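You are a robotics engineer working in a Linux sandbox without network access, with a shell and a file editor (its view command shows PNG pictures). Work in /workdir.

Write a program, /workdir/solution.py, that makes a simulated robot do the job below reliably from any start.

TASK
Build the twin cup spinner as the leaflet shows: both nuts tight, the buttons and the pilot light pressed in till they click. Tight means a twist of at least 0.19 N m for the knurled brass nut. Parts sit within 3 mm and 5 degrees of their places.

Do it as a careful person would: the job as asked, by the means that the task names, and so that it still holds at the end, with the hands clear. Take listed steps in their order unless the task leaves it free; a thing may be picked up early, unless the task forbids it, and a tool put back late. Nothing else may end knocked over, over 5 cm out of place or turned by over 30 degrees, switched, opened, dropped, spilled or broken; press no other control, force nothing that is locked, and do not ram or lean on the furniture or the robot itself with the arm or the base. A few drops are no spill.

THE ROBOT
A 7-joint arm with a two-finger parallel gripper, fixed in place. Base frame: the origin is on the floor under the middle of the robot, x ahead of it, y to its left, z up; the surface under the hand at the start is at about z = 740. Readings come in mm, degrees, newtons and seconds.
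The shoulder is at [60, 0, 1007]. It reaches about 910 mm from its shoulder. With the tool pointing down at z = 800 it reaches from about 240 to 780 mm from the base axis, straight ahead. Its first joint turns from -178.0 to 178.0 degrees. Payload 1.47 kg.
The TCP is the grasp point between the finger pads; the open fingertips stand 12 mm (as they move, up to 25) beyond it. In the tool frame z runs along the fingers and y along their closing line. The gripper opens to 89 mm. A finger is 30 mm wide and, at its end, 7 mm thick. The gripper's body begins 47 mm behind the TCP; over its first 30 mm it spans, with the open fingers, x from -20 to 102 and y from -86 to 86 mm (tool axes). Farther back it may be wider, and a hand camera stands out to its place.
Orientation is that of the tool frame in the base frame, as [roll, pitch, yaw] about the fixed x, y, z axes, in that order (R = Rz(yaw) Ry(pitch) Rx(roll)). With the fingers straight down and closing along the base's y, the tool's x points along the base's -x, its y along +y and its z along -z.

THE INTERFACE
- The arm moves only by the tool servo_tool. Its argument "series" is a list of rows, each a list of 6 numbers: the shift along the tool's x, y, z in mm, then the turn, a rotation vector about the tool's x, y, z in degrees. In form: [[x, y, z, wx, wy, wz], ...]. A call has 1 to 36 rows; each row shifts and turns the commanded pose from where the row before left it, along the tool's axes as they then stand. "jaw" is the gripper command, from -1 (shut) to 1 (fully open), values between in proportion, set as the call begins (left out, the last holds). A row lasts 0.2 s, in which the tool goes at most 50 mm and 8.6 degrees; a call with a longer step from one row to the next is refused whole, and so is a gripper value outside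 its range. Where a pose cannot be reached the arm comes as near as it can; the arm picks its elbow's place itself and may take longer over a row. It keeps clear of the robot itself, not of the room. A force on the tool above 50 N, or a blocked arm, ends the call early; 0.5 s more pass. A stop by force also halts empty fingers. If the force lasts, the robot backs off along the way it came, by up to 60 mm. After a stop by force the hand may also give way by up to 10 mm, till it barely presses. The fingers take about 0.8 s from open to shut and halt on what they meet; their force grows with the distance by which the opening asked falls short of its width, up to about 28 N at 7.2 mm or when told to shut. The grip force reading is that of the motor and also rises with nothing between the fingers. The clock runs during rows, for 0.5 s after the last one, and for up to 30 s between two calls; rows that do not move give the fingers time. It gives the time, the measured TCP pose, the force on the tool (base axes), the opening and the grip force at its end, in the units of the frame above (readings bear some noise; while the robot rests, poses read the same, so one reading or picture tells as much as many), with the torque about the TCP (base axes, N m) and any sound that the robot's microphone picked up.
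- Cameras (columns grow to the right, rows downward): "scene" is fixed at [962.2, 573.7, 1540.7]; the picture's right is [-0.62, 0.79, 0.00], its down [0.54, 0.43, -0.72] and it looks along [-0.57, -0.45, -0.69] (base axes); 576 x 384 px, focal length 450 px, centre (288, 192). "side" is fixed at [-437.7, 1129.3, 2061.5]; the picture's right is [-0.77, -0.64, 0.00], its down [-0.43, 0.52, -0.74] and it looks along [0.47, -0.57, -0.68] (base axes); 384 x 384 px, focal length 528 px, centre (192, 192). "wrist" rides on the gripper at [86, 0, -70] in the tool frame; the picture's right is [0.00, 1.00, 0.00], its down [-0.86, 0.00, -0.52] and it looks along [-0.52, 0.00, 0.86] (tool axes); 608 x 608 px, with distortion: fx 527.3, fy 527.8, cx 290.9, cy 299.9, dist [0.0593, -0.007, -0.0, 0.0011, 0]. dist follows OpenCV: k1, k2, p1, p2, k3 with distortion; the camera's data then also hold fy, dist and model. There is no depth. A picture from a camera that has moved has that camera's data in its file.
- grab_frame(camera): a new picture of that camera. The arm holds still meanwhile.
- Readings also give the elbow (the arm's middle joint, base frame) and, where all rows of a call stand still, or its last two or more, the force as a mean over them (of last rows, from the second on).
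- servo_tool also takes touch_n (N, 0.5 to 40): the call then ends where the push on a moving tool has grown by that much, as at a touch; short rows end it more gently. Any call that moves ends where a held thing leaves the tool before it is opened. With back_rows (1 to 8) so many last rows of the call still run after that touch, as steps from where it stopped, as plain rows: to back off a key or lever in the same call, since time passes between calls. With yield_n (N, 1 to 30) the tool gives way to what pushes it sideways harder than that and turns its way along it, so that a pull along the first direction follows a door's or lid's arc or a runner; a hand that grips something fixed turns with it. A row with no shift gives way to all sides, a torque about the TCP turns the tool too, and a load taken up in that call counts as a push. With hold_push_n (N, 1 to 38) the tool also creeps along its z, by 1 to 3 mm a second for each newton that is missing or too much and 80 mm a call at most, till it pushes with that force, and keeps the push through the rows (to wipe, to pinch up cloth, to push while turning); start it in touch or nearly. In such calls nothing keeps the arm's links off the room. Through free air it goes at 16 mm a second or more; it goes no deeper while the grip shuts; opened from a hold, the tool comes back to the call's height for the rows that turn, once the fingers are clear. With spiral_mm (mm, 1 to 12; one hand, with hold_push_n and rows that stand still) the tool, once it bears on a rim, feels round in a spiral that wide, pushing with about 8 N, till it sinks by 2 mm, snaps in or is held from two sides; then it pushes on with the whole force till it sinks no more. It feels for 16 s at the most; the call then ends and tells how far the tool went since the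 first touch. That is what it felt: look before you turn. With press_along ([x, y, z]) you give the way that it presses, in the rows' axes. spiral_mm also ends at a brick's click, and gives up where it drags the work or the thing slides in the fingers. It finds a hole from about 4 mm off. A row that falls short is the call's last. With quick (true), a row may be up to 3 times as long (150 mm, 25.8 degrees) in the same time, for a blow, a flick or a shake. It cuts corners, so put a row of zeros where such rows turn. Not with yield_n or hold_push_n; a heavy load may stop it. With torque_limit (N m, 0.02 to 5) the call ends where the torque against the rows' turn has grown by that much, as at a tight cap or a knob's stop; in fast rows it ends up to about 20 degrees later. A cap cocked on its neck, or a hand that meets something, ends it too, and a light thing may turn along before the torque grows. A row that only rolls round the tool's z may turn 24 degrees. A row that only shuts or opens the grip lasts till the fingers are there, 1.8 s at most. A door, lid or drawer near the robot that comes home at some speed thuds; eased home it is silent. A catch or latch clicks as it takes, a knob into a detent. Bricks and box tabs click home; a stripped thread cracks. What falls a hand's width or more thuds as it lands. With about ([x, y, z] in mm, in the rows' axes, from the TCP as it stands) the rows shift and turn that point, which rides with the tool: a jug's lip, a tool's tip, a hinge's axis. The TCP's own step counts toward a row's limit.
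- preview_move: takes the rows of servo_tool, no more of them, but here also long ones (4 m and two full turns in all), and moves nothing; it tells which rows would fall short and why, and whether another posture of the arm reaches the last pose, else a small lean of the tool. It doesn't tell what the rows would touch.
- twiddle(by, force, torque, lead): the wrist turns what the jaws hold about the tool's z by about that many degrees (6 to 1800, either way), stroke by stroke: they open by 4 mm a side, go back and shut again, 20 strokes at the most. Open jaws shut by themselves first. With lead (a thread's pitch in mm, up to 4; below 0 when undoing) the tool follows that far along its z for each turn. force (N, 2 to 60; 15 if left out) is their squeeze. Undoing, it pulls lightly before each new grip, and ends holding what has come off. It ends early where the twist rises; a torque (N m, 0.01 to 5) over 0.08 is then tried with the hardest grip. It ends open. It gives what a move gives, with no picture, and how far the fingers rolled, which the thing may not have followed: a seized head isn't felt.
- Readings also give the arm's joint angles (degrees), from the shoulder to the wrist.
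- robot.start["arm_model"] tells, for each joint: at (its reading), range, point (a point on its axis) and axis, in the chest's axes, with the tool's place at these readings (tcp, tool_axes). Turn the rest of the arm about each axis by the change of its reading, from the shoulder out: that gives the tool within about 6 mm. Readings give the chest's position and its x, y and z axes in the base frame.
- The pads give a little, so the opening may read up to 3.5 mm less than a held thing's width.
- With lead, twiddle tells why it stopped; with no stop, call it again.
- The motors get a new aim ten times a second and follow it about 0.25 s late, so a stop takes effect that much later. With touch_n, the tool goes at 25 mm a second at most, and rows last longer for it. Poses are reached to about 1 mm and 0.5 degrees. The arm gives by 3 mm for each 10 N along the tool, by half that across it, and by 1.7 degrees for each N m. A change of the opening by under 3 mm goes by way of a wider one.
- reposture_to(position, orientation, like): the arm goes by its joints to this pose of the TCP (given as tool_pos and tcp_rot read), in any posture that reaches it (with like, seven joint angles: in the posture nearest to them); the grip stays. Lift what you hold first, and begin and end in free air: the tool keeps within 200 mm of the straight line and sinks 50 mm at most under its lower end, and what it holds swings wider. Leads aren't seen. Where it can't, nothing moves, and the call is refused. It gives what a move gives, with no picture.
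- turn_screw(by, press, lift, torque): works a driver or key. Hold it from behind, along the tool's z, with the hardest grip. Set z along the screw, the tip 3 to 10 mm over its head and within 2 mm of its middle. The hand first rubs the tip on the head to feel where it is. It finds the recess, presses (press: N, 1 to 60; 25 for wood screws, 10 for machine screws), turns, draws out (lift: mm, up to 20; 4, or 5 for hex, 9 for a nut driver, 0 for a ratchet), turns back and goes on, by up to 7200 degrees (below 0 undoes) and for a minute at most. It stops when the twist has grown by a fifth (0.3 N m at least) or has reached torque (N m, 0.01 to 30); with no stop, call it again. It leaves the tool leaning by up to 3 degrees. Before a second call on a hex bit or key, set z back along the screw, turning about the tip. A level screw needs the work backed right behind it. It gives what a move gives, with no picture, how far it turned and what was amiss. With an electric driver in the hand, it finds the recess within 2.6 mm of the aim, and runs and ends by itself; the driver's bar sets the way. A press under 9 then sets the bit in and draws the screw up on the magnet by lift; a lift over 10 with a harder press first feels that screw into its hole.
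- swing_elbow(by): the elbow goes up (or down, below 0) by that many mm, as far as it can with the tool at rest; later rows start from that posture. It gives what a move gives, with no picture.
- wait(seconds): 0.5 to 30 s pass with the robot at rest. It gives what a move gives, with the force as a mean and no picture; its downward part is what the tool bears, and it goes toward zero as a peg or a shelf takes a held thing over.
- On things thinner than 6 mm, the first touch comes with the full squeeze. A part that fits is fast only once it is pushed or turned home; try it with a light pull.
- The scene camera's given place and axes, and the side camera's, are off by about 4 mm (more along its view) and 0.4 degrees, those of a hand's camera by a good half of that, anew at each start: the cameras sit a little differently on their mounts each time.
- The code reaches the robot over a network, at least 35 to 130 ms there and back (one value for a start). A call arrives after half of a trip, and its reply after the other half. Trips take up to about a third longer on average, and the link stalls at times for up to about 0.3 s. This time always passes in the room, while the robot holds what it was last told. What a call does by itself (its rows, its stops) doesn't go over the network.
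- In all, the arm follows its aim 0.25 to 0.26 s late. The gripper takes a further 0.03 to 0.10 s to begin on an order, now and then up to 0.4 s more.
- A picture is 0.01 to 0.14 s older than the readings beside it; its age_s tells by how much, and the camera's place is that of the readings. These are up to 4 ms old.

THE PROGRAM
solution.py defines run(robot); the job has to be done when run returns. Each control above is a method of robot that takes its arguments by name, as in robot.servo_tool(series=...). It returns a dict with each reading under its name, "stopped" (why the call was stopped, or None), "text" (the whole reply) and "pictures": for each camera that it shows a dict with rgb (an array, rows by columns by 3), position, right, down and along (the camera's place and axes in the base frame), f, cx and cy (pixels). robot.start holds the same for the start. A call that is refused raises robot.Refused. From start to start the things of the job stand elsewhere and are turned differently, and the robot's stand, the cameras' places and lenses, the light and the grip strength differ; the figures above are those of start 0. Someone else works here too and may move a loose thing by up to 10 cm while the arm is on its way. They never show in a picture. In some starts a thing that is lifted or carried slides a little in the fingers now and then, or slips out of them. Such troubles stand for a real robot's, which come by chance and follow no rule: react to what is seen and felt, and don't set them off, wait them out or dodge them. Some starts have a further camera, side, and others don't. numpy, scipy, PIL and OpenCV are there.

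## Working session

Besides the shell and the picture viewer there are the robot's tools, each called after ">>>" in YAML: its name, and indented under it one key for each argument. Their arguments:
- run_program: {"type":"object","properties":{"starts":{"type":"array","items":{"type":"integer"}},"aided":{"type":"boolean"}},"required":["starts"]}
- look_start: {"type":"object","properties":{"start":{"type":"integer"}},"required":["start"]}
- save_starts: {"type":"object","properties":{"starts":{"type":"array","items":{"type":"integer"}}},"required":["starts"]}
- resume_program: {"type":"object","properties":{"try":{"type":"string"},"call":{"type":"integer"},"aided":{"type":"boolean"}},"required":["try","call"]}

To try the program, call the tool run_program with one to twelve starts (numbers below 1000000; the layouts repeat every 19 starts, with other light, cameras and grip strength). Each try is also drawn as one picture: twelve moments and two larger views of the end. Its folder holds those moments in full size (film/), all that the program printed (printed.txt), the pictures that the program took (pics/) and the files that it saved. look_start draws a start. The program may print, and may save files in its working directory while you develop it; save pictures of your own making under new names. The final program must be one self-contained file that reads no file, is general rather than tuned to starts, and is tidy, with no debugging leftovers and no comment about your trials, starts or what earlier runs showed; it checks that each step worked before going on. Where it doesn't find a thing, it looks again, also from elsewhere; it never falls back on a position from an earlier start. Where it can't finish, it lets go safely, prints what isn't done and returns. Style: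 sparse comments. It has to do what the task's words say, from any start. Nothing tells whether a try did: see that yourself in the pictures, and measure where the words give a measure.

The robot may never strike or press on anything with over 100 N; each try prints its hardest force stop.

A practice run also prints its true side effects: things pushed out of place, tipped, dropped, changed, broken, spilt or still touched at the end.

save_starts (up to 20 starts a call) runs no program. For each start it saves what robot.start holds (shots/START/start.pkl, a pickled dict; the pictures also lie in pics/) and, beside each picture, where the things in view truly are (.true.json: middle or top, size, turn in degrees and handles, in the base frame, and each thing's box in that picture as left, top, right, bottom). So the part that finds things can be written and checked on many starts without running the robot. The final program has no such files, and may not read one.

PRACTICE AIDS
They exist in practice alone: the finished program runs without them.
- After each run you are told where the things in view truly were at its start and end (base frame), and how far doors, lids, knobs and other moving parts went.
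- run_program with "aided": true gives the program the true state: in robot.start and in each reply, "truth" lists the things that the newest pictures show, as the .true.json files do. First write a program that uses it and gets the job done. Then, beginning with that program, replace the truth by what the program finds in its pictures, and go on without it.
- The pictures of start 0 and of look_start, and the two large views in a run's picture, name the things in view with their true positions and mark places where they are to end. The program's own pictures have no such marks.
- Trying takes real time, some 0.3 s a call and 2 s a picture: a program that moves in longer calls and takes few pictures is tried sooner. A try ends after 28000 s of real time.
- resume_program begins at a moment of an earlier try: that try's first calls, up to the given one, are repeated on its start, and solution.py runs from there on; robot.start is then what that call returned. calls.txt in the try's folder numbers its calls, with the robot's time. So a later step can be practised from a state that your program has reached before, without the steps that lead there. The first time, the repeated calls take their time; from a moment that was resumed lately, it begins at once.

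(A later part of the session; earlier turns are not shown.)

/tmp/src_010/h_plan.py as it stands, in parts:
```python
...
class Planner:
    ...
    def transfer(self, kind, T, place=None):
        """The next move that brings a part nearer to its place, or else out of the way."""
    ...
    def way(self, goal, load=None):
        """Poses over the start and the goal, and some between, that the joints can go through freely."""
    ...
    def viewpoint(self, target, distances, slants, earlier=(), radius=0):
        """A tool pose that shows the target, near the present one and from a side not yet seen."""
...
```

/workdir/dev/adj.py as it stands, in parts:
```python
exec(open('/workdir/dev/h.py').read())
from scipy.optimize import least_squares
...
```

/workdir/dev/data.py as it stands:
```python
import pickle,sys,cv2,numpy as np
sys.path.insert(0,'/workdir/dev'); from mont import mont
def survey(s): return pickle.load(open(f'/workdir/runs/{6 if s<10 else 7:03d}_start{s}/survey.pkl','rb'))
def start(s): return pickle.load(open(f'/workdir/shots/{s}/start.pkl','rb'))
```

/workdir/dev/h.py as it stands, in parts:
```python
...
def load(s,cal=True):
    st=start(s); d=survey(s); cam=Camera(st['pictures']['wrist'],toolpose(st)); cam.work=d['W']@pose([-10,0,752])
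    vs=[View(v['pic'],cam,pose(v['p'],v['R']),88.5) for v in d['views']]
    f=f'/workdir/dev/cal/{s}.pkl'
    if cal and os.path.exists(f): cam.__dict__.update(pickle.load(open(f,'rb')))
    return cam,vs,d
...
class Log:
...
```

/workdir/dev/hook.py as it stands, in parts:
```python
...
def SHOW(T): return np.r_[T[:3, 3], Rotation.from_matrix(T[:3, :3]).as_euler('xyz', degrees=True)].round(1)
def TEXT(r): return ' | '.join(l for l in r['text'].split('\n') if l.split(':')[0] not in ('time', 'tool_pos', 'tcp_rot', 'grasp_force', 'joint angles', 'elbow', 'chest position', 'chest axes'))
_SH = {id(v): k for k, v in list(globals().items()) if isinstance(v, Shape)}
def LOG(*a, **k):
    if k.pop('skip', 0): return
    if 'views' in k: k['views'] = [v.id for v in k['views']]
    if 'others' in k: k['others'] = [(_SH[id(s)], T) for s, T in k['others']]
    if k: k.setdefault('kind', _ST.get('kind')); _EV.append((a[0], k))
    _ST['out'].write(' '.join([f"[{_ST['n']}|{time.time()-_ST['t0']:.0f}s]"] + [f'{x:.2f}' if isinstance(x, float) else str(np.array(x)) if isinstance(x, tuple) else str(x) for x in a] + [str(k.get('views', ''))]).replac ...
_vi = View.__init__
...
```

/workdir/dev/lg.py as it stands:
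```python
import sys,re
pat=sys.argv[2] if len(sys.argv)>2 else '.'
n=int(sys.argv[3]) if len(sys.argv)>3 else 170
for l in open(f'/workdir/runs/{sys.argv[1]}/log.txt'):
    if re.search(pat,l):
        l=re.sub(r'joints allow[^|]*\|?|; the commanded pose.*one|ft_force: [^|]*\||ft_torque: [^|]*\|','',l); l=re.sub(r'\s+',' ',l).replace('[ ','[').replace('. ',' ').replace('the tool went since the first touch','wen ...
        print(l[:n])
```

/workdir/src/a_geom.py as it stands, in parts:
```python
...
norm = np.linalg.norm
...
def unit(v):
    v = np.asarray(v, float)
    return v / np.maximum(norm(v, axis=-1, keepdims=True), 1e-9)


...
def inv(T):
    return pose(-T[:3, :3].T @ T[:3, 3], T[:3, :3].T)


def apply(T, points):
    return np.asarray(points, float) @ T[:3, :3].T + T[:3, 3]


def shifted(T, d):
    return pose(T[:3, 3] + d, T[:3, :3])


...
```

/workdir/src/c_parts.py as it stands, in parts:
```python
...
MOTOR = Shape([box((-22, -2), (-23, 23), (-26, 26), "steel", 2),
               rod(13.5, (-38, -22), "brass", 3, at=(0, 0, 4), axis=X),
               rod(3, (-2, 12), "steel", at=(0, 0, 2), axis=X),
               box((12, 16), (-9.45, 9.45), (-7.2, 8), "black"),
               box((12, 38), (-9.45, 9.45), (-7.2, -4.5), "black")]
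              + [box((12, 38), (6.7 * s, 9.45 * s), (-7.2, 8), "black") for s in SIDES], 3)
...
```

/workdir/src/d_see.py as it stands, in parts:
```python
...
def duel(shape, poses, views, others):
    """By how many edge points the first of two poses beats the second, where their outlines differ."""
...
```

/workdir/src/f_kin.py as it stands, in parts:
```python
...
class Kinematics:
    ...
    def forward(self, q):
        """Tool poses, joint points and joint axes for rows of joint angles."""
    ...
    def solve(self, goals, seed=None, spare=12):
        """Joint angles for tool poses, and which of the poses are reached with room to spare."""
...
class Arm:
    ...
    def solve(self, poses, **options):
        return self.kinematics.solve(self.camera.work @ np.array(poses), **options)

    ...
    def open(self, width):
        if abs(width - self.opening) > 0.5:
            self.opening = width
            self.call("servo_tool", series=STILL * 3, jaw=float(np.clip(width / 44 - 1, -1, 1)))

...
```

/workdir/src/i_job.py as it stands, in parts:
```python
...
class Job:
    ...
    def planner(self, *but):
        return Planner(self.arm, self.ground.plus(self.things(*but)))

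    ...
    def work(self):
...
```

>>> run_program:
  starts: [0,9,12,2]

```text
start 0: the program ran to its end; ended at 2255 s after 1434 calls; force stops 0; side effects: none; picture: runs/011_start0/film.png
truly, at the start (base frame, mm): motor hood middle [547.0, 498.0, 798.0], turned -21.0 degrees; gear motor middle [338.0, 518.0, 766.0], turned -179.0 degrees; spacer tube middle [410.0, 430.0, 799.0], turned -90.0 degrees; roller post middle [330.0, 70.0, 775.0], turned -90.0 degrees; roller middle [435.0, -145.0, 766.0], turned -154.0 degrees; roller middle [435.0, -205.0, 766.0], turned -154.0 degrees; drip pan middle [301.0, -182.0, 760.0], turned -1.0 degrees; orange foam arm middle [585.0, -235.0, 782.0], turned 90.0 degrees; gear motor middle [305.0, 435.0, 778.0], turned -66.0 degrees; spacer tube middle [410.0, 370.0, 799.0], turned -90.0 degrees; roller post middle [330.0, 0.0, 775.0], turned -90.0 degrees; roller middle [435.0, -265.0, 766.0], turned -154.0 degrees; roller middle [435.0, -325.0, 766.0], turned -154.0 degrees; drip pan middle [326.0, -346.0, 760.0], turned -54.0 degrees; orange foam arm middle [505.0, -235.0, 782.0], turned 90.0 degrees; knurled brass nut middle [647.0, 306.0, 747.0], turned 119.0 degrees
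truly, at the end (base frame, mm): motor hood middle [489.0, 174.0, 807.0], turned -90.0 degrees; gear motor middle [448.0, 156.0, 814.0], turned -90.0 degrees; spacer tube middle [406.0, 174.0, 805.0], turned -137.0 degrees; roller post middle [533.0, 38.0, 781.0], turned -90.0 degrees; roller middle [544.0, 38.0, 799.0], turned 169.0 degrees; roller middle [521.0, 38.0, 799.0], turned 179.0 degrees; drip pan middle [532.0, -36.0, 766.0], turned -90.0 degrees; orange foam arm middle [449.0, 34.0, 815.0], turned 89.0 degrees; gear motor middle [533.0, 157.0, 814.0], turned -90.0 degrees; spacer tube middle [574.0, 174.0, 805.0], turned -121.0 degrees; roller post middle [449.0, 38.0, 781.0], turned -90.0 degrees; roller middle [460.0, 38.0, 799.0], turned 147.0 degrees; drip pan middle [448.0, -36.0, 766.0], turned -90.0 degrees; orange foam arm middle [533.0, 33.0, 815.0], turned 90.0 degrees; knurled brass nut middle [406.0, 174.0, 863.0], turned -47.0 degrees; push button middle [527.0, 174.0, 859.0], turned 169.0 degrees
Trying again: a drip pan was not found
Trying again: a drip pan was not found
Trying again: a drip pan was not found
Trying again: a drip pan was not found
Trying again: a drip pan was not found
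Trying again: a drip pan was not found
Trying again: a drip pan was not found
Trying again: a drip pan was not found
Trying again: a drip pan was not found
Giving up: the drip pan could not be built in
Not done: drip pan

start 9: the program ran to its end; ended at 1722 s after 855 calls; force stops 0; side effects: none; picture: runs/011_start9/film.png
truly, at the start (base frame, mm): motor hood middle [235.0, 614.0, 801.0], turned -45.0 degrees; gear motor middle [-54.0, 692.0, 766.0], turned 172.0 degrees; spacer tube middle [57.0, 665.0, 799.0], turned -45.0 degrees; roller post middle [255.0, 354.0, 775.0], turned -45.0 degrees; roller middle [481.0, 276.0, 766.0], turned -120.0 degrees; roller middle [523.0, 233.0, 766.0], turned -120.0 degrees; drip pan middle [411.0, 176.0, 760.0], turned -126.0 degrees; orange foam arm middle [651.0, 318.0, 782.0], turned 135.0 degrees; gear motor middle [250.0, 749.0, 778.0], turned -19.0 degrees; spacer tube middle [99.0, 622.0, 799.0], turned -45.0 degrees; roller post middle [304.0, 304.0, 775.0], turned -45.0 degrees; roller middle [566.0, 191.0, 766.0], turned -120.0 degrees; roller middle [608.0, 148.0, 766.0], turned -120.0 degrees; drip pan middle [523.0, 113.0, 760.0], turned -45.0 degrees; orange foam arm middle [594.0, 262.0, 782.0], turned 135.0 degrees; knurled brass nut middle [-3.0, 560.0, 759.0], turned 6.0 degrees
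truly, at the end (base frame, mm): motor hood middle [295.0, 541.0, 807.0], turned -45.0 degrees; gear motor middle [277.0, 498.0, 814.0], turned -45.0 degrees; spacer tube middle [234.0, 482.0, 805.0], turned -90.0 degrees; roller post middle [420.0, 474.0, 781.0], turned -45.0 degrees; roller middle [429.0, 482.0, 799.0], turned 127.0 degrees; roller middle [412.0, 466.0, 799.0], turned 62.0 degrees; drip pan middle [473.0, 421.0, 766.0], turned -45.0 degrees; orange foam arm middle [364.0, 411.0, 815.0], turned 135.0 degrees; gear motor middle [337.0, 558.0, 814.0], turned -45.0 degrees; spacer tube middle [353.0, 600.0, 805.0], turned -75.0 degrees; roller post middle [360.0, 415.0, 781.0], turned -45.0 degrees; roller middle [368.0, 423.0, 799.0], turned -142.0 degrees; roller middle [353.0, 406.0, 799.0], turned -136.0 degrees; drip pan middle [413.0, 361.0, 766.0], turned 135.0 degrees; orange foam arm middle [423.0, 471.0, 815.0], turned 135.0 degrees; knurled brass nut middle [235.0, 481.0, 863.0], turned -29.0 degrees
ce.goal, views, (2, 2, 1, 1.5, 1.5, 3), (8, 4, 2), others)
                   ^^^^^^^^^^
  File "solution.py", line 683, in goal
    host = self.host.kind.nearest(self.host.part.T, self.host.T)
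                                  ^^^^^^^^^^^^^^^^
AttributeError: 'NoneType' object has no attribute 'T'

start 12: the program ran to its end; ended at 610 s after 362 calls; force stops 0; side effects: none; picture: runs/011_start12/film.png
truly, at the start (base frame, mm): motor hood middle [368.0, 565.0, 801.0], turned 137.0 degrees; gear motor middle [177.0, 542.0, 778.0], turned 142.0 degrees; spacer tube middle [198.0, 594.0, 799.0], turned -45.0 degrees; roller post middle [396.0, 283.0, 775.0], turned -45.0 degrees; roller middle [622.0, 205.0, 766.0], turned -116.0 degrees; roller middle [665.0, 163.0, 766.0], turned -116.0 degrees; drip pan middle [550.0, 115.0, 760.0], turned -36.0 degrees; orange foam arm middle [792.0, 247.0, 782.0], turned 135.0 degrees; gear motor middle [141.0, 643.0, 766.0], turned -141.0 degrees; spacer tube middle [240.0, 552.0, 799.0], turned -45.0 degrees; roller post middle [445.0, 233.0, 775.0], turned -45.0 degrees; roller middle [707.0, 120.0, 766.0], turned -116.0 degrees; roller middle [750.0, 78.0, 766.0], turned -116.0 degrees; drip pan middle [684.0, -10.0, 760.0], turned 138.0 degrees; orange foam arm middle [735.0, 191.0, 782.0], turned 135.0 degrees; knurled brass nut middle [417.0, 724.0, 747.0], turned 171.0 degrees
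truly, at the end (base frame, mm): motor hood middle [368.0, 565.0, 801.0], turned 137.0 degrees; gear motor middle [478.0, 487.0, 814.0], turned -45.0 degrees; spacer tube middle [198.0, 594.0, 799.0], turned -45.0 degrees; roller post middle [396.0, 283.0, 775.0], turned -45.0 degrees; roller middle [622.0, 205.0, 766.0], turned -124.0 degrees; roller middle [665.0, 163.0, 766.0], turned -124.0 degrees; drip pan middle [550.0, 115.0, 760.0], turned -36.0 degrees; orange foam arm middle [792.0, 247.0, 782.0], turned 135.0 degrees; gear motor middle [142.0, 639.0, 766.0], turned -141.0 degrees; spacer tube middle [240.0, 552.0, 799.0], turned -45.0 degrees; roller post middle [445.0, 233.0, 775.0], turned -45.0 degrees; roller middle [707.0, 120.0, 766.0], turned -124.0 degrees; roller middle [750.0, 78.0, 766.0], turned -124.0 degrees; drip pan middle [684.0, -10.0, 760.0], turned 138.0 degrees; orange foam arm middle [735.0, 191.0, 782.0], turned 135.0 degrees; knurled brass nut middle [417.0, 724.0, 747.0], turned 171.0 degrees
Trying again: stopped in row 7: the held thing left the tool; the commanded pose is now the measured one
Trying again: reposture_to was refused: it found no way there; nothing moved
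Trying again: reposture_to was refused: it found no way there; nothing moved
Trying again: reposture_to was refused: it found no way there; nothing moved
Trying again: reposture_to was refused: it found no way there; nothing moved
Trying again: stopped in row 7: the held thing left the tool; the commanded pose is now the measured one
Trying again: reposture_to was refused: it found no way there; nothing moved
Trying again: reposture_to was refused: it found no way there; nothing moved
Trying again: reposture_to was refused: it found no way there; nothing moved
Trying again: reposture_to was refused: it found no way there; nothing moved
Giving up: the motor could not be built in
Not done: motor, spacer tube, spacer tube, hood, nut, nut, pilot light, button, button, roller post, roller post, roller, roller, roller, roller, drip pan, drip pan, foam arm, foam arm

start 2: the program ran to its end; ended at 704 s after 427 calls; force stops 0; side effects: none; picture: runs/011_start2/film.png
truly, at the start (base frame, mm): motor hood middle [305.0, 472.0, 801.0], turned -45.0 degrees; gear motor middle [298.0, 629.0, 778.0], turned -45.0 degrees; spacer tube middle [127.0, 523.0, 799.0], turned -45.0 degrees; roller post middle [325.0, 212.0, 775.0], turned -45.0 degrees; roller middle [552.0, 134.0, 766.0], turned -122.0 degrees; roller middle [594.0, 92.0, 766.0], turned -122.0 degrees; drip pan middle [565.0, -67.0, 760.0], turned -60.0 degrees; orange foam arm middle [721.0, 177.0, 782.0], turned 135.0 degrees; gear motor middle [154.0, 665.0, 771.0], turned -142.0 degrees; spacer tube middle [170.0, 481.0, 799.0], turned -45.0 degrees; roller post middle [375.0, 163.0, 775.0], turned -45.0 degrees; roller middle [636.0, 49.0, 766.0], turned -122.0 degrees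; roller middle [679.0, 7.0, 766.0], turned -122.0 degrees; drip pan middle [672.0, -101.0, 754.0], turned -134.0 degrees; orange foam arm middle [665.0, 120.0, 782.0], turned 135.0 degrees; knurled brass nut middle [77.0, 528.0, 759.0], turned 89.0 degrees
truly, at the end (base frame, mm): motor hood middle [255.0, 529.0, 790.0], turned 47.0 degrees; gear motor middle [407.0, 416.0, 814.0], turned -45.0 degrees; spacer tube middle [305.0, 340.0, 805.0], turned -74.0 degrees; roller post middle [325.0, 212.0, 775.0], turned -45.0 degrees; roller middle [552.0, 134.0, 766.0], turned -123.0 degrees; roller middle [594.0, 92.0, 766.0], turned -123.0 degrees; drip pan middle [565.0, -67.0, 760.0], turned -60.0 degrees; orange foam arm middle [721.0, 177.0, 782.0], turned 135.0 degrees; gear motor middle [348.0, 357.0, 814.0], turned -45.0 degrees; spacer tube middle [424.0, 458.0, 805.0], turned -73.0 degrees; roller post middle [375.0, 163.0, 775.0], turned -45.0 degrees; roller middle [636.0, 50.0, 766.0], turned -123.0 degrees; roller middle [679.0, 7.0, 766.0], turned -123.0 degrees; drip pan middle [673.0, -101.0, 754.0], turned -134.0 degrees; orange foam arm middle [665.0, 120.0, 782.0], turned 135.0 degrees; knurled brass nut middle [77.0, 528.0, 759.0], turned 89.0 degrees
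Trying again: reposture_to was refused: it found no way there; nothing moved
Trying again: the held thing left the tool; the commanded pose is now the measured one
Trying again: there is no way to take the hood
Trying again: there is no way to take the hood
Trying again: there is no way to take the hood
Trying again: there is no way to take the hood
Trying again: there is no way to take the hood
Trying again: there is no way to take the hood
Trying again: there is no way to take the hood
Trying again: there is no way to take the hood
Trying again: there is no way to take the hood
Giving up: the hood could not be built in
Not done: hood, nut, nut, pilot light, button, button, roller post, roller post, roller, roller, roller, roller, drip pan, drip pan, foam arm, foam arm
```

```bash
cd /workdir; cat /tmp/t5.txt | sed 's/np.float64//g; s/  */ /g'; python3 dev/lg.py 011_start0 'lower|spiral|twiddle |nut \[|press|placed|heard' 105 | head -64 | cut -d' ' -f2-
```

```text
0
1
 WEAK motor .58@-153,471,13 .30@126,360,30 .28@66,-10,48
 motor [126. 360. 30.] 144 (False, 46, 64, 5.0, 'lean', 21, 15) 2
 motor [-145. 515. 14.] 180 (False, 46, 64, 10.0, 'lean', 30, 60) 2
 motor [-150. 510. 26.] 90 (True, 46, 64, 5.0, 'lean', 30, 60) 1
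 nut [-210. 10. -2.] 32 None 0
 nut [-214. 332. 1.] 89 None 3
 drip pan [-199. -176. 27.] 54 None 1
2
 motor [ 39. 462. 19.] 90 None 0
 nut [-210. 93. -3.] 36 None 0
3
 nut [130. 430. -3.] 32 (False, 25.2, 43, 10.0, 'lean', 28, 60) 0
 nut [-145. -340. 7.] 0 (True, 25.2, 43, 0.0, 'lean', 0, 0) 1
 nut [152. 314. 1.] 89 None 0
4
5
 motor [-151. 450. 15.] 2 (True, 20, 38, 70, 'lean', 2, 0) 0
 pilot light [-163. 149. 10.] 5 (False, 17, 27, 9.0, 'lean', 32, 30) 2
 pilot light [-140. 365. 11.] 0 (True, 17, 35, 0.0, 'lean', 0, 0) 2
6
 motor [185. 282. 14.] 1 None 0
 motor [-146. 459. 11.] 91 (False, 20, 38, 65, 'lean', 2, 0) 0
 motor [-135. -250. 23.] 90 (False, 20, 38, 60, 'lean', 30, 60) 0
 motor [-135. -250. 26.] 0 (True, 46, 64, 16.0, 'lean', 30, 30) 0
 nut [ 18. 446. -4.] 7 (False, 25.2, 43, 15.0, 'lean', 27, 30) 0
 nut [-140. -260. 7.] 0 (True, 25.2, 43, 0.0, 'lean', 0, 0) 1
7
 WEAK roller .53@-55,-376,13 .51@-55,-256,13 .51@-55,-316,13 .44@-55,-196,13 .35@-209,95,0
 WEAK nut .81@63,305,7 .37@-209,96,0 .18@208,296,48
 nut [-209. 96. 0.] 58 (False, 25.2, 35, 15.0, 'lean', 22, 60) 0
 nut [-135. -265. 7.] 0 (True, 25.2, 43, 0.0, 'lean', 0, 0) 1
 button [-140. 135. 11.] 5 (False, 21, 31, 0.0, 'lean', 16, 15) 2
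 button [-135. -270. 11.] 0 (True, 21, 39, 0.0, 'lean', 0, 0) 2
8
 motor [ 43. 352. 26.] 1 (True, 20, 38, 70, 'lean', 1, 0) 0
 motor [-82. 460. 14.] 0 (True, 20, 38, 70, 'lean', 0, 0) 0
 pilot light [-224. -9. -4.] 92 None 1
 button [ 14. 485. -1.] 62 (False, 21, 39, 9.0, 'lean', 13, 60) 1
 button [-175. -520. -1.] 0 (True, 21, 39, 0.0, 'lean', 0, 0) 2
 drip pan [ -2. -451. -2.] 9 (False, 80, 88, 60, 'lean', 9, 0) 0
 drip pan [-150. -505. -4.] 0 (True, 54, 72, 0.0, 'lean', 0, 0) 0
9
 WEAK motor .47@117,302,23 .34@-140,478,8 .28@17,-11,53
 motor [117. 302. 23.] 1 (True, 20, 26, 70, 'lean', 15, 15) 0
 motor [-140. 478. 8.] 3 (True, 20, 38, 70, 'lean', 3, 0) 0
 pilot light [-131. 128. 10.] 9 (False, 17, 27, 0.0, 'lean', 15, 15) 2
 pilot light [-145. 300. 11.] 0 (True, 17, 35, 0.0, 'lean', 0, 0) 2
 button [ 95. 406. 10.] 3 (False, 21, 39, 5.0, 'lean', 32, 30) 2
 button [-145. 300. 11.] 0 (True, 21, 39, 0.0, 'lean', 0, 0) 2
10
 motor [ 9. 422. 26.] 1 (False, 46, 64, 10.0, 'lean', 15, 15) 0
 motor [-145. 515. 14.] 0 (True, 20, 38, 70, 'lean', 0, 0) 0
 motor [188. 299. 14.] 1 None 0
 nut [ 93. 430. -1.] 51 None 0
11
 WEAK nut .67@-195,454,-7 .25@148,297,25 .20@-129,468,50
 motor [ 71. 407. 27.] 0 (False, 46, 64, 0.0, 'lean', 30, 30) 0
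 motor [-135. -220. 26.] 0 (True, 46, 64, 16.0, 'lean', 30, 30) 0
 motor [-106. 452. 14.] 179 (False, 20, 38, 60, 'lean', 59, 30) 0
 motor [-135. -220. 23.] 90 (False, 20, 38, 60, 'lean', 60, 30) 0
 motor [-135. -220. 26.] 0 (True, 46, 64, 16.0, 'lean', 30, 30) 0
 nut [-195. 454. -7.] 6 None 0
 nut [148. 297. 25.] 2 (False, 25.2, 43, 10.0, 'lean', 32, 30) 1
 nut [-140. -195. 7.] 0 (True, 25.2, 43, 0.0, 'lean', 0, 0) 1
 roller [152. 297. 8.] 23 (False, 18, 36, 89, 'lean', 39, 30) 1
 roller [-140. -190. 14.] 0 (False, 18, 36, 89, 'lean', 30, 60) 5
 roller [-140. -195. 9.] 90 (True, 26.8, 44, 7.0, 'lean', 0, 0) 2
12
 WEAK nut .76@5,403,7 .34@164,315,19 .18@-59,451,45
 motor [-132. 358. 27.] 1 (True, 20, 38, 70, 'lean', 1, 0) 0
 nut [164. 315. 19.] 7 (False, 25.2, 35, 5.0, 'lean', 22, 15) 1
 nut [-145. 325. 7.] 0 (True, 25.2, 43, 0.0, 'lean', 0, 0) 1
 roller [167. 317. 5.] 28 (False, 18, 36, 80, 'lean', 28, 0) 1
 roller [-145. 300. 14.] 0 (False, 18, 36, 89, 'lean', 30, 60) 5
 roller [-140. 305. 9.] 90 (True, 26.8, 44, 7.0, 'lean', 0, 0) 2
13
 motor [-78. 258. 26.] 1 (True, 20, 38, 70, 'lean', 1, 0) 0
 motor [-40. 454. 15.] 0 (True, 20, 38, 70, 'lean', 0, 0) 0
 hood [173. 340. 46.] 5 (False, 53, 71, 60, 'lean', 55, 30) 0
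 hood [-135. -255. 100.] 90 (False, 53, 71, 0.0, 'lean', 0, 0) 0
 hood [-135. -255. 100.] 90 (False, 53, 71, 0.0, 'lean', 0, 0) 0
 hood [-135. -255. 100.] 90 (False, 53, 71, 0.0, 'lean', 0, 0) 0
14
 WEAK nut .82@-137,55,7 .29@-135,318,8 .21@65,415,51
 motor [-49. 484. 13.] 1 (False, 46, 64, 0.0, 'lean', 16, 15) 0
 motor [-145. 515. 14.] 0 (True, 20, 38, 70, 'lean', 0, 0) 0
 motor [ 94. 422. 26.] 1 (False, 46, 64, 0.0, 'lean', 31, 30) 0
 motor [-145. 515. 14.] 0 (True, 20, 38, 70, 'lean', 0, 0) 0
 nut [-137. 55. 7.] 4 None 0
 button [ 21. 406. 11.] 1 (False, 21, 39, 0.0, 'lean', 14, 15) 2
 button [-145. 300. 11.] 0 (True, 21, 39, 0.0, 'lean', 0, 0) 2
15
 WEAK post .67@-160,20,23 .63@-160,-50,23 .55@-184,348,23
 WEAK motor .53@-15,459,13 .30@171,341,19 .26@65,-9,47
 motor [171. 341. 19.] 131 (False, 20, 38, 60, 'lean', 34, 15) 1
 motor [-145. 510. 14.] 180 (False, 46, 64, 10.0, 'lean', 30, 60) 1
 motor [-155. -315. 38.] 90 (True, 46, 64, 5.0, 'lean', 30, 60) 0
 nut [ 94. 431. -3.] 30 (False, 25.2, 35, 10.0, 'lean', 18, 45) 0
 nut [-140. 305. 7.] 0 (True, 25.2, 43, 0.0, 'lean', 0, 0) 1
 button [ 96. 358. 10.] 2 (False, 21, 39, 0.0, 'lean', 15, 15) 2
 button [-140. 310. 11.] 0 (True, 21, 39, 0.0, 'lean', 0, 0) 2
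16
 motor [174. 349. 14.] 0 (True, 20, 38, 70, 'lean', 0, 0) 0
 hood [-116. 507. 14.] 90 None 0
 nut [-221. 140. -1.] 90 None 1
17
 WEAK roller .57@-55,-375,15 .55@-55,-255,15 .54@-55,-315,14 .53@-55,-195,14 .42@-131,463,1
 WEAK nut .86@-131,465,-4 .37@-215,342,1 .10@-59,-376,34
 motor [161. 328. 20.] 18 (False, 20, 38, 60, 'lean', 27, 45) 0
 motor [-135. -250. 26.] 0 (True, 46, 64, 16.0, 'lean', 30, 30) 0
 motor [ 54. 431. 26.] 1 (False, 46, 64, 0.0, 'lean', 15, 15) 0
 motor [-135. -250. 26.] 0 (True, 46, 64, 16.0, 'lean', 15, 15) 0
 nut [-215. 342. 1.] 88 None 1
 button [-185. 468. -1.] 172 None 1
18
 WEAK nut .76@-216,155,-6 .32@-144,54,32 .12@-57,-321,9
 nut [-216. 155. -6.] 2 (False, 25.2, 43, 10.0, 'lean', 15, 15) 0
 nut [-20. 290. 7.] 0 (True, 25.2, 43, 0.0, 'lean', 0, 0) 1
 pilot light [-181. 99. 10.] 1 None 2
 button [-138. 149. 10.] 3 (False, 21, 39, 5.0, 'lean', 13, 15) 2
 button [-145. -340. 11.] 0 (True, 21, 39, 0.0, 'lean', 0, 0) 2
 roller [-148. 56. 18.] 26 (False, 18, 36, 80, 'lean', 56, 15) 3
 roller [-20. 290. 9.] 90 (True, 26.8, 44, 7.0, 'lean', 0, 0) 2
 drip pan [-182. -428. 4.] 8 (True, 54, 72, 55, 'lean', 15, 15) 0
spot nut [((0.72), [157.0, 256.0, -5.0]), ((0.54), [-148.0, 260.0, 7.0])] 
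lower [0.34 -0.47 0.02] [0.5, -0.8, 1.4] True 
placed motor [0.33 -0.28 -0.03] [0.43 0.13] 0.60 [26] 
lower [0.4 0.3 -0.16] [0.2, 0.5, 0.0] True 
placed motor [0.1 0.59 -0.41] [0.73 0.37] 0.55 [32] 
lower [0.32 0.11 0.28] [-0.3, 0.3, -0.1] True 
placed spacer tube [0.17 0.15 0.79] [0.82 0.09] 0.79 [38] 
lower [-0.28 0.78 0.41] [0.3, 0.4, 0.7] True 
placed spacer tube [0.07 0.58 0.36] [0.68 0.22] 0.73 [44] 
lower [-1.42 0.15 2.16] [0.3, -0.3, -1.9] True 
placed hood [-1 0.32 -0.24] [1.08 0.07] 0.73 [50] 
inspect nut [156.6 256 -4.5 -0 -0 -116.1] 0.70 15.07 [51, 52] 
lower [0.06 0.09 0.02] [0.0, -0.2, 0.8] True 
inspect nut [-148.3 259.8 7.1 -0 -0 -80.7] 0.72 15.17 [56, 57] 
lower [0.13 0.17 5.76] [-0.5, -1.1, 0.1] True 
nut [-0.17 -0.29 0.1 ] 5.76 
twiddle [-0.17 -0.09 -2.4 ] mean force: [0.16, -0.29, -0.27] | width: 37.6 | fingers rolled: 1
twiddle [-0.17 0.11 -4.5 ] mean force: [-0.18, 0.06, -0.09] | width: 37.6 | fingers rolled: 90
!! twiddle mean force: [0.01, 0.25, 0.12] | width: 37.6 | fingers rolled: 229.0 | strokes: 5 |
twiddle [0.53 0.51 -5.4 ] mean force: [0.01, 0.25, 0.12] | width: 37.6 | fingers rolled: 229.0
inspect nut [-139.7 335.1 7.2 -0 -0 -120.8] 0.76 99.00 [61, 62] 
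lower [0.06 0.1 5.92] [-0.5, 0.2, 0.0] True 
nut [0.03 -0.02 -0.14] 5.92 
twiddle [-0.07 -0.62 -1.84] mean force: [0.16, -0.14, 0.03] | width: 38.1 | fingers rolled: 10
twiddle [0.63 0.48 -4.54] mean force: [0.01, 0.01, 0.03] | width: 37.6 | fingers rolled: 900.
!! twiddle mean force: [0.13, 0.09, -0.18] | width: 37.6 | fingers rolled: 208.0 | strokes: 4
twiddle [0.23 -0.22 -5.14] mean force: [0.13, 0.09, -0.18] | width: 37.6 | fingers rolled: 20
lower [0.53 0.12 1.48] [-0.5, 0.1, 1.4] True 
!! servo_tool width: 0.0 | heard: snap | stopped in row 23: the force on the tool changed by 
press 16 [-0.06 -0.09 0.74] width: 0.0 | heard: snap | stopped in row 23: the force on the to
lower [0.49 0.11 0.66] [-0.2, -0.1, 1.1] True 
!! servo_tool width: 0.0 | heard: snap | stopped in row 23: the force on the tool changed by 
press 16 [0.34 0.14 0.34] width: 0.0 | heard: snap | stopped in row 23: the force on the tool
lower [0.13 -0.11 0.66] [0.3, -0.1, 1.2] True 
!! servo_tool width: 0.1 | heard: snap | stopped in row 24: the force on the tool changed by 
press 16 [0.34 0.29 0.24] width: 0.1 | heard: snap | stopped in row 24: the force on the tool
lower [0.61 -0 -0.44] [0.0, 0.0, 0.1] True 
placed roller post [0.67 -0.56 -0.04] [0.87 0.58] 0.88 [86] 
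lower [0.36 -0.27 0.44] [0.3, -0.9, 1.0] True 
placed roller post [0.6 -0.15 0.31] [0.7 0.21] 0.88 [92] 
lower [0.2 0.27 -0.08] [-0.3, 0.7, 1.5] True 
placed roller [1.01 -0.15 0 ] [1.02 0.49] 0.79 [98] 
lower [0.21 0.66 0.21] [-0.6, -0.2, 0.2] True 
placed roller [0.81 -0.39 -0.11] [0.9 0.31] 0.66 [104] 
lower [0.46 0.67 -0.57] [-0.5, -0.4, 1.1] True 
placed roller [0.92 0.33 0.01] [0.97 0.85] 0.70 [110] 
lower [0.1 0.22 0.22] [-1.3, -0.6, 0.9] True 
placed roller [0.88 0.12 -0.03] [0.89 0.68] 0.56 [116] 
lower [0.27 -0.05 0.14] [-0.4, 0.8, 1.4] True 
placed drip pan [0.35 -0.28 0.31] [0.55 0.24] 0.54 [122] 
lower [0.33 -0.1 0.11] [-0.4, 0.1, 0.2] True 
placed drip pan [0.06 -0.07 0.19] [0.21 0.46] 0.56 [128] 
lower [0.38 -0.37 -1.04] [-0.5, -0.3, 1.5] True 
placed foam arm [0.52 -1.1 -0.62] [1.37 0.51] 0.52 [134] 
lower [0.72 -0.73 -1.02] [-0.9, -1.2, 1.2] True 
placed foam arm [0.91 -0.23 -0.84] [1.26 0.54] 0.48 [141] 
placed roller [1.25 -0.27 -0.04] [1.28 0.59] 0.51 [142, 143, 144, 145] 
placed roller [0.1 -0.64 0.15] [0.67 1.38] 0.48 [142, 143, 144, 145] 
placed roller [1.25 0.28 -0.27] [1.31 0.6 ] 0.53 [142, 143, 144, 145] 
placed roller [0.2 -0.28 0 ] [0.34 0.4 ] 0.49 [142, 143, 144, 145] 
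placed drip pan [0.42 0.46 -0.85] [1.05 0.96] 0.44 [142, 143, 144, 145] 
placed drip pan [-0.32 0.27 0.04] [0.42 0.77] 0.28 [142, 143, 144, 145] 
placed foam arm [0.62 -0.37 -0.77] [1.05 0.48] 0.70 [142, 143, 144, 145] 
placed foam arm [0.65 0.24 -0.79] [1.05 0.37] 0.68 [142, 143, 144, 145] 
```

```bash
cd /workdir && python3 dev/lg.py 011_start12 . 150 | sed -n '/place 1 /,$p' | head -24; echo; python3 dev/lg.py 011_start2 . 150 | sed -n '/place 0 /,$p' | grep -v -e inhand -e pregrasp -e closed -e tube| head -44
```

```text
[96|291s] ==== place 1 motor robot time 163.00 [49.7, 42.4, 0.9, 66.0, -0.7, 71.6, 5.7] 
[104|301s] inspect motor [-86.2 455 13.9 0 0 174.3] 0.69 12.31 [29, 30] 
[104|302s] plan True [-89.5 455.3 43.5 -180 30 174.3] [-42 102.7 91.5 180 30 -90 ] 46 64.00 
[109|307s] pregrasp [0 0.1 0 -0 -0 0.1] 0.86 [31] 
[111|311s] closed 45.60 46 [-0.1 0 1 -0.2 -0.2 -0.1] [-0.2, -0.3, 0.3] 
[114|317s] inhand [0.1 0 0 ] [-0 -0.27 0.12] 0.77 45.60 [32] 
[115|321s] !! servo_tool width: 0.1 | heard: thud | stopped in row 7: the held thing left the tool 
[115|321s] TROUBLE stopped in row 7: the held thing left the tool 
[129|341s] spot motor [((0.66), [-86.0, 459.0, 13.0])] 
[129|341s] ==== place 1 motor robot time 211.70 [90.4, 58.3, -13.9, 24.8, 11.7, 97.4, -52.9] 
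[135|351s] inspect motor [-86 458.8 14.5 0 -0 175.7] 0.61 27.50 [37, 38] 
[135|351s] plan True [-89.3 459.1 44 -180 30 175.7] [-42 102.7 91.5 180 30 -90 ] 46 64.00 
[140|357s] pregrasp [0 0.2 -0.3 -0 -0.1 -0 ] 0.85 [39] 
[142|361s] closed 45.90 46 [-0.5 0 0.6 0 -0.1 -0.1] [-1.0, 0.2, -0.2] 
[145|367s] inhand [-0 -0.1 -0.1] [-0.13 -0.27 0.23] 0.74 45.90 [40] 
[147|371s] TROUBLE reposture_to was refused: it found no way there; nothing moved 
[152|379s] ==== place 1 motor robot time 255.70 [88.8, 29.3, 0.5, 105.7, -45.0, 32.5, -95.3] 
[160|389s] inspect motor [-85.5 459.6 13.8 -0 -0 175.5] 0.68 17.43 [41, 42] 
[160|389s] plan True [-88.8 459.9 43.3 180 30 175.5] [-42 102.7 91.5 180 30 -90 ] 46 64.00 
[165|397s] pregrasp [-0 0.1 0.1 -0 -0 -0 ] 0.88 [43] 
[167|399s] closed 46.20 46 [0.6 0 0.2 -0 -0 -0.1] [0.2, 1.0, -0.4] 
[170|404s] inhand [0.1 -0.2 0 ] [0.09 -0.23 -0.06] 0.77 46.20 [44] 
[172|408s] TROUBLE reposture_to was refused: it found no way there; nothing moved 
[178|420s] ==== place 1 motor robot time 300.60 [89.7, 29.5, -0.6, 105.7, -44.6, 31.8, -95.5] 

[70|241s] ==== place 0 motor robot time 86.80 [72.0, -59.3, 1.1, 158.8, -7.1, 50.3, 15.4] 
[77|263s] inspect motor [116 334.2 25.7 -0 0 -90 ] 0.73 11.47 [23, 24] 
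[77|264s] plan True [116 335.1 58.7 -180 -15 90 ] [42 107 95 180 -15 90.] 46 64.00 
[101|304s] lower [-0.35 0.67 0.07] [2.4, -2.3, 0.3] True 
[105|308s] placed motor [-0.07 0.13 -0.17] [0.22 0.12] 0.62 [28] 
[105|308s] ==== place 1 motor robot time 171.80 [41.9, 17.4, 2.1, 107.1, 17.0, 56.7, -100.7] 
[113|317s] inspect motor [39.3 461.6 19.3 90.1 -33.4 172.6] 0.79 17.42 [29, 30] 
[113|318s] plan False [63 429.3 39.4 -142.8 -24.6 65 ] [-174 503 42.9 180 -30 -0 ] 20 38.00 
[130|355s] lower [-0.48 0.04 -0.4 ] [-0.1, 0.4, -0.3] True 
[132|357s] ==== place 1 motor robot time 222.90 [108.4, 17.3, -0.5, 122.2, -47.5, 36.5, 100.9] 
[133|357s] TROUBLE reposture_to was refused: it found no way there; nothing moved 
[135|360s] ==== place 1 motor robot time 228.00 [109.2, 10.6, 2.3, 123.4, -43.1, 42.2, 97.9] 
[142|368s] inspect motor [-145.7 515.2 11.2 90 0 90 ] 0.66 13.77 [34, 35] 
[142|369s] plan False [-116.6 503.2 43.1 180 30 -0 ] [-150.6 481.3 43 180 -60 60 ] 20 38.00 
[166|409s] lower [-0.6 0.43 -0.29] [0.6, 0.3, 0.5] True 
[168|411s] ==== place 1 motor robot time 281.00 [100.8, 34.8, -15.6, 149.6, -20.5, -66.5, 7.9] 
[175|419s] inspect motor [-145.7 515.4 13.6 0 0 149.7] 0.65 23.08 [39, 40] 
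[175|420s] plan True [-148.5 517 43.1 -180 30 149.7] [-42 102.7 91.5 180 30 -90 ] 46 64.00 
[195|464s] lower [0.16 -0.07 -0.33] [0.3, 0.0, 1.1] True 
[199|470s] placed motor [0.22 -0.33 -0.23] [0.46 0.1 ] 0.59 [44] 
[207|486s] plan True [-80 319.9 95.9 180 0 28.4] [84 124 102.1 180 0 -0 ] 14 32.00 
[227|539s] lower [0.16 -0.49 0.07] [-0.2, 0.1, -0.2] True 
[239|554s] plan True [-80 379.7 96.2 180 0 30.3] [-84 124 102.1 180 0 -0 ] 14 32.00 
[264|607s] lower [0.17 0.54 0.31] [0.0, -1.3, 1.5] True 
[268|612s] ==== place 4 hood robot time 454.50 [51.9, -5.5, 2.4, 133.9, 0.5, 51.3, 8.8] 
[276|621s] inspect hood [10.2 218.2 48.2 0 -0 -90 ] 0.78 15.50 [57, 58] 
[276|623s] plan True [10.2 218.2 92.4 180 -0 0 ] [0 124 99.2 180 0 0 ] 53 71.00 
[287|646s] !! reposture_to width: 0.1 | stopped: the held thing left the tool 
[287|646s] TROUBLE the held thing left the tool 
[301|662s] spot hood [] 
[301|673s] spot button [((0.45), [-201.0, 326.0, 17.0]), ((0.23), [-153.0, 110.0, 14.0])] 
[361|747s] spot hood [((0.53), [14.0, 294.0, 37.0])] 
[361|749s] spot button [((0.77), [35.0, 364.0, 10.0])] 
[361|749s] ==== place 4 hood robot time 576.30 [-20.1, 17.1, 0.6, 109.9, 67.2, 32.8, -95.1] 
[369|765s] inspect hood [14.5 292.9 37.6 -88.6 -83.2 1.1] 0.84 94.52 [85, 86] 
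[369|766s] TROUBLE there is no way to take the hood 
[370|768s] ==== place 4 hood robot time 606.10 [84.0, 26.6, 1.9, 77.4, -14.0, 81.6, -65.8] 
[376|777s] inspect hood [14.5 292.1 38.6 -99.4 -83 12.1] 0.64 42.86 [87, 88] 
[376|777s] TROUBLE there is no way to take the hood 
[377|779s] ==== place 4 hood robot time 618.60 [63.5, 2.3, -9.0, 112.2, 15.6, 61.3, 103.2] 
[383|790s] inspect hood [14.5 293.2 37.6 -89.2 -83.2 1.7] 0.75 97.07 [89, 90] 
[383|790s] TROUBLE there is no way to take the hood 
[384|792s] ==== place 4 hood robot time 631.80 [81.7, 8.7, 4.5, 103.5, -16.1, 66.6, -91.5] 
[390|800s] inspect hood [14.4 292.3 38.1 -98.5 -83 11.1] 0.67 77.61 [91, 92] 
```

```bash
cd /workdir
cat > /tmp/a.py <<'EOF'
exec(open('/workdir/dev/h.py').read())
import types
def restore(run,key):
    L=Log(run); st=dict(L.d['start']); st['pictures']=start(0)['pictures']; job=Job(types.SimpleNamespace(start=st)); job.arm.camera=L.cam
    S=L.d['snap'][key]
    for p,T in zip(job.parts,S['parts']): p.T=None if T is None else np.array(T)
    for p,i in zip(job.places,S['places']): p.part=None if i is None else job.parts[i]
    job.arm.commanded=np.array(S['commanded']); return L,job
def report(job,w):
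    arm=job.arm; q=arm.solve([w[0]],seed=arm.joints,spare=3)[0][0]
    for T in w[1:]:
        b=arm.solve([T])[0][0]; P=arm.kinematics.forward(np.linspace(q,b,30))[0][:,:3,3]
        print(np.degrees(q).round(),np.degrees(b).round(),'z',P[0,2].round(),P[-1,2].round(),'sink',(min(P[0,2],P[-1,2])-P[:,2].min()).round(),'dev',norm(np.cross(P-P[0],unit(P[-1]-P[0])),axis=1).max().round()); q=b
L,job=restore('011_start12',201); part=[p for p in job.loose if p.kind is motor][0]
part.T,m=job.planner(part).transfer(motor,part.T,job.places[1]); job.held=part; job.grasp=inv(m.grip.T)
job.arm.commanded=L.cam.work@shifted(part.T@m.grip.T,26*Z); job.arm.reading={'joint angles':[88.8,29.3,0.5,105.7,-45.0,32.5,-95.3],'width':46}
report(job,job.planner().way(shifted(m.target@m.grip.T,31*Z),apply(job.grasp,MOTOR.cloud)))
L,job=restore('011_start2',101); part=[p for p in job.loose if p.kind is motor][0]
job.arm.reading={'joint angles':[108.4, 17.3, -0.5, 122.2, -47.5, 36.5, 100.9],'width':38}
P=job.planner(); report(job,P.way(P.viewpoint(part.T[:3,3],205+1.3*MOTOR.radius+np.array([0,45,100]),(10,24),(),MOTOR.radius)))
print(job.arm.kinematics.points.round(),job.arm.kinematics.axes.round(2))
EOF
export OMP_NUM_THREADS=1 OPENBLAS_NUM_THREADS=1; python3 /tmp/a.py; sed -n '3,9p' /tmp/a.py | sed '$d' | (echo "import types"; cat) >> dev/h.py; grep -c reposture runs/011_start*/calls.txt; grep -i -m3 refus runs/011_start12/calls.txt
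```

```text
[  88.   22.    2.   97.  -33.   45. -111.] [37. 19.  1. 97. 32. 70. 71.] z 956.0 956.0 sink 27.0 dev 33.0
[108.  17.  -1. 122. -48.  36. 101.] [126.  22.  -2. 110. -54.  65. 124.] z 839.0 893.0 sink 0.0 dev 4.0
[[  60.    0. 1007.]
 [  60.    0. 1007.]
 [  11.  -77. 1285.]
 [  59.  -60. 1298.]
 [ 382.   75. 1264.]
 [ 382.   75. 1264.]
 [ 450.  107. 1167.]] [[ 0.    0.    1.  ]
 [-0.84  0.54  0.  ]
 [-0.17 -0.26  0.95]
 [-0.36  0.91  0.19]
 [ 0.86  0.41 -0.31]
 [-0.43  0.9   0.  ]
 [-0.    0.   -1.  ]]
runs/011_start0/calls.txt:335
runs/011_start12/calls.txt:73
runs/011_start2/calls.txt:96
runs/011_start9/calls.txt:126
```

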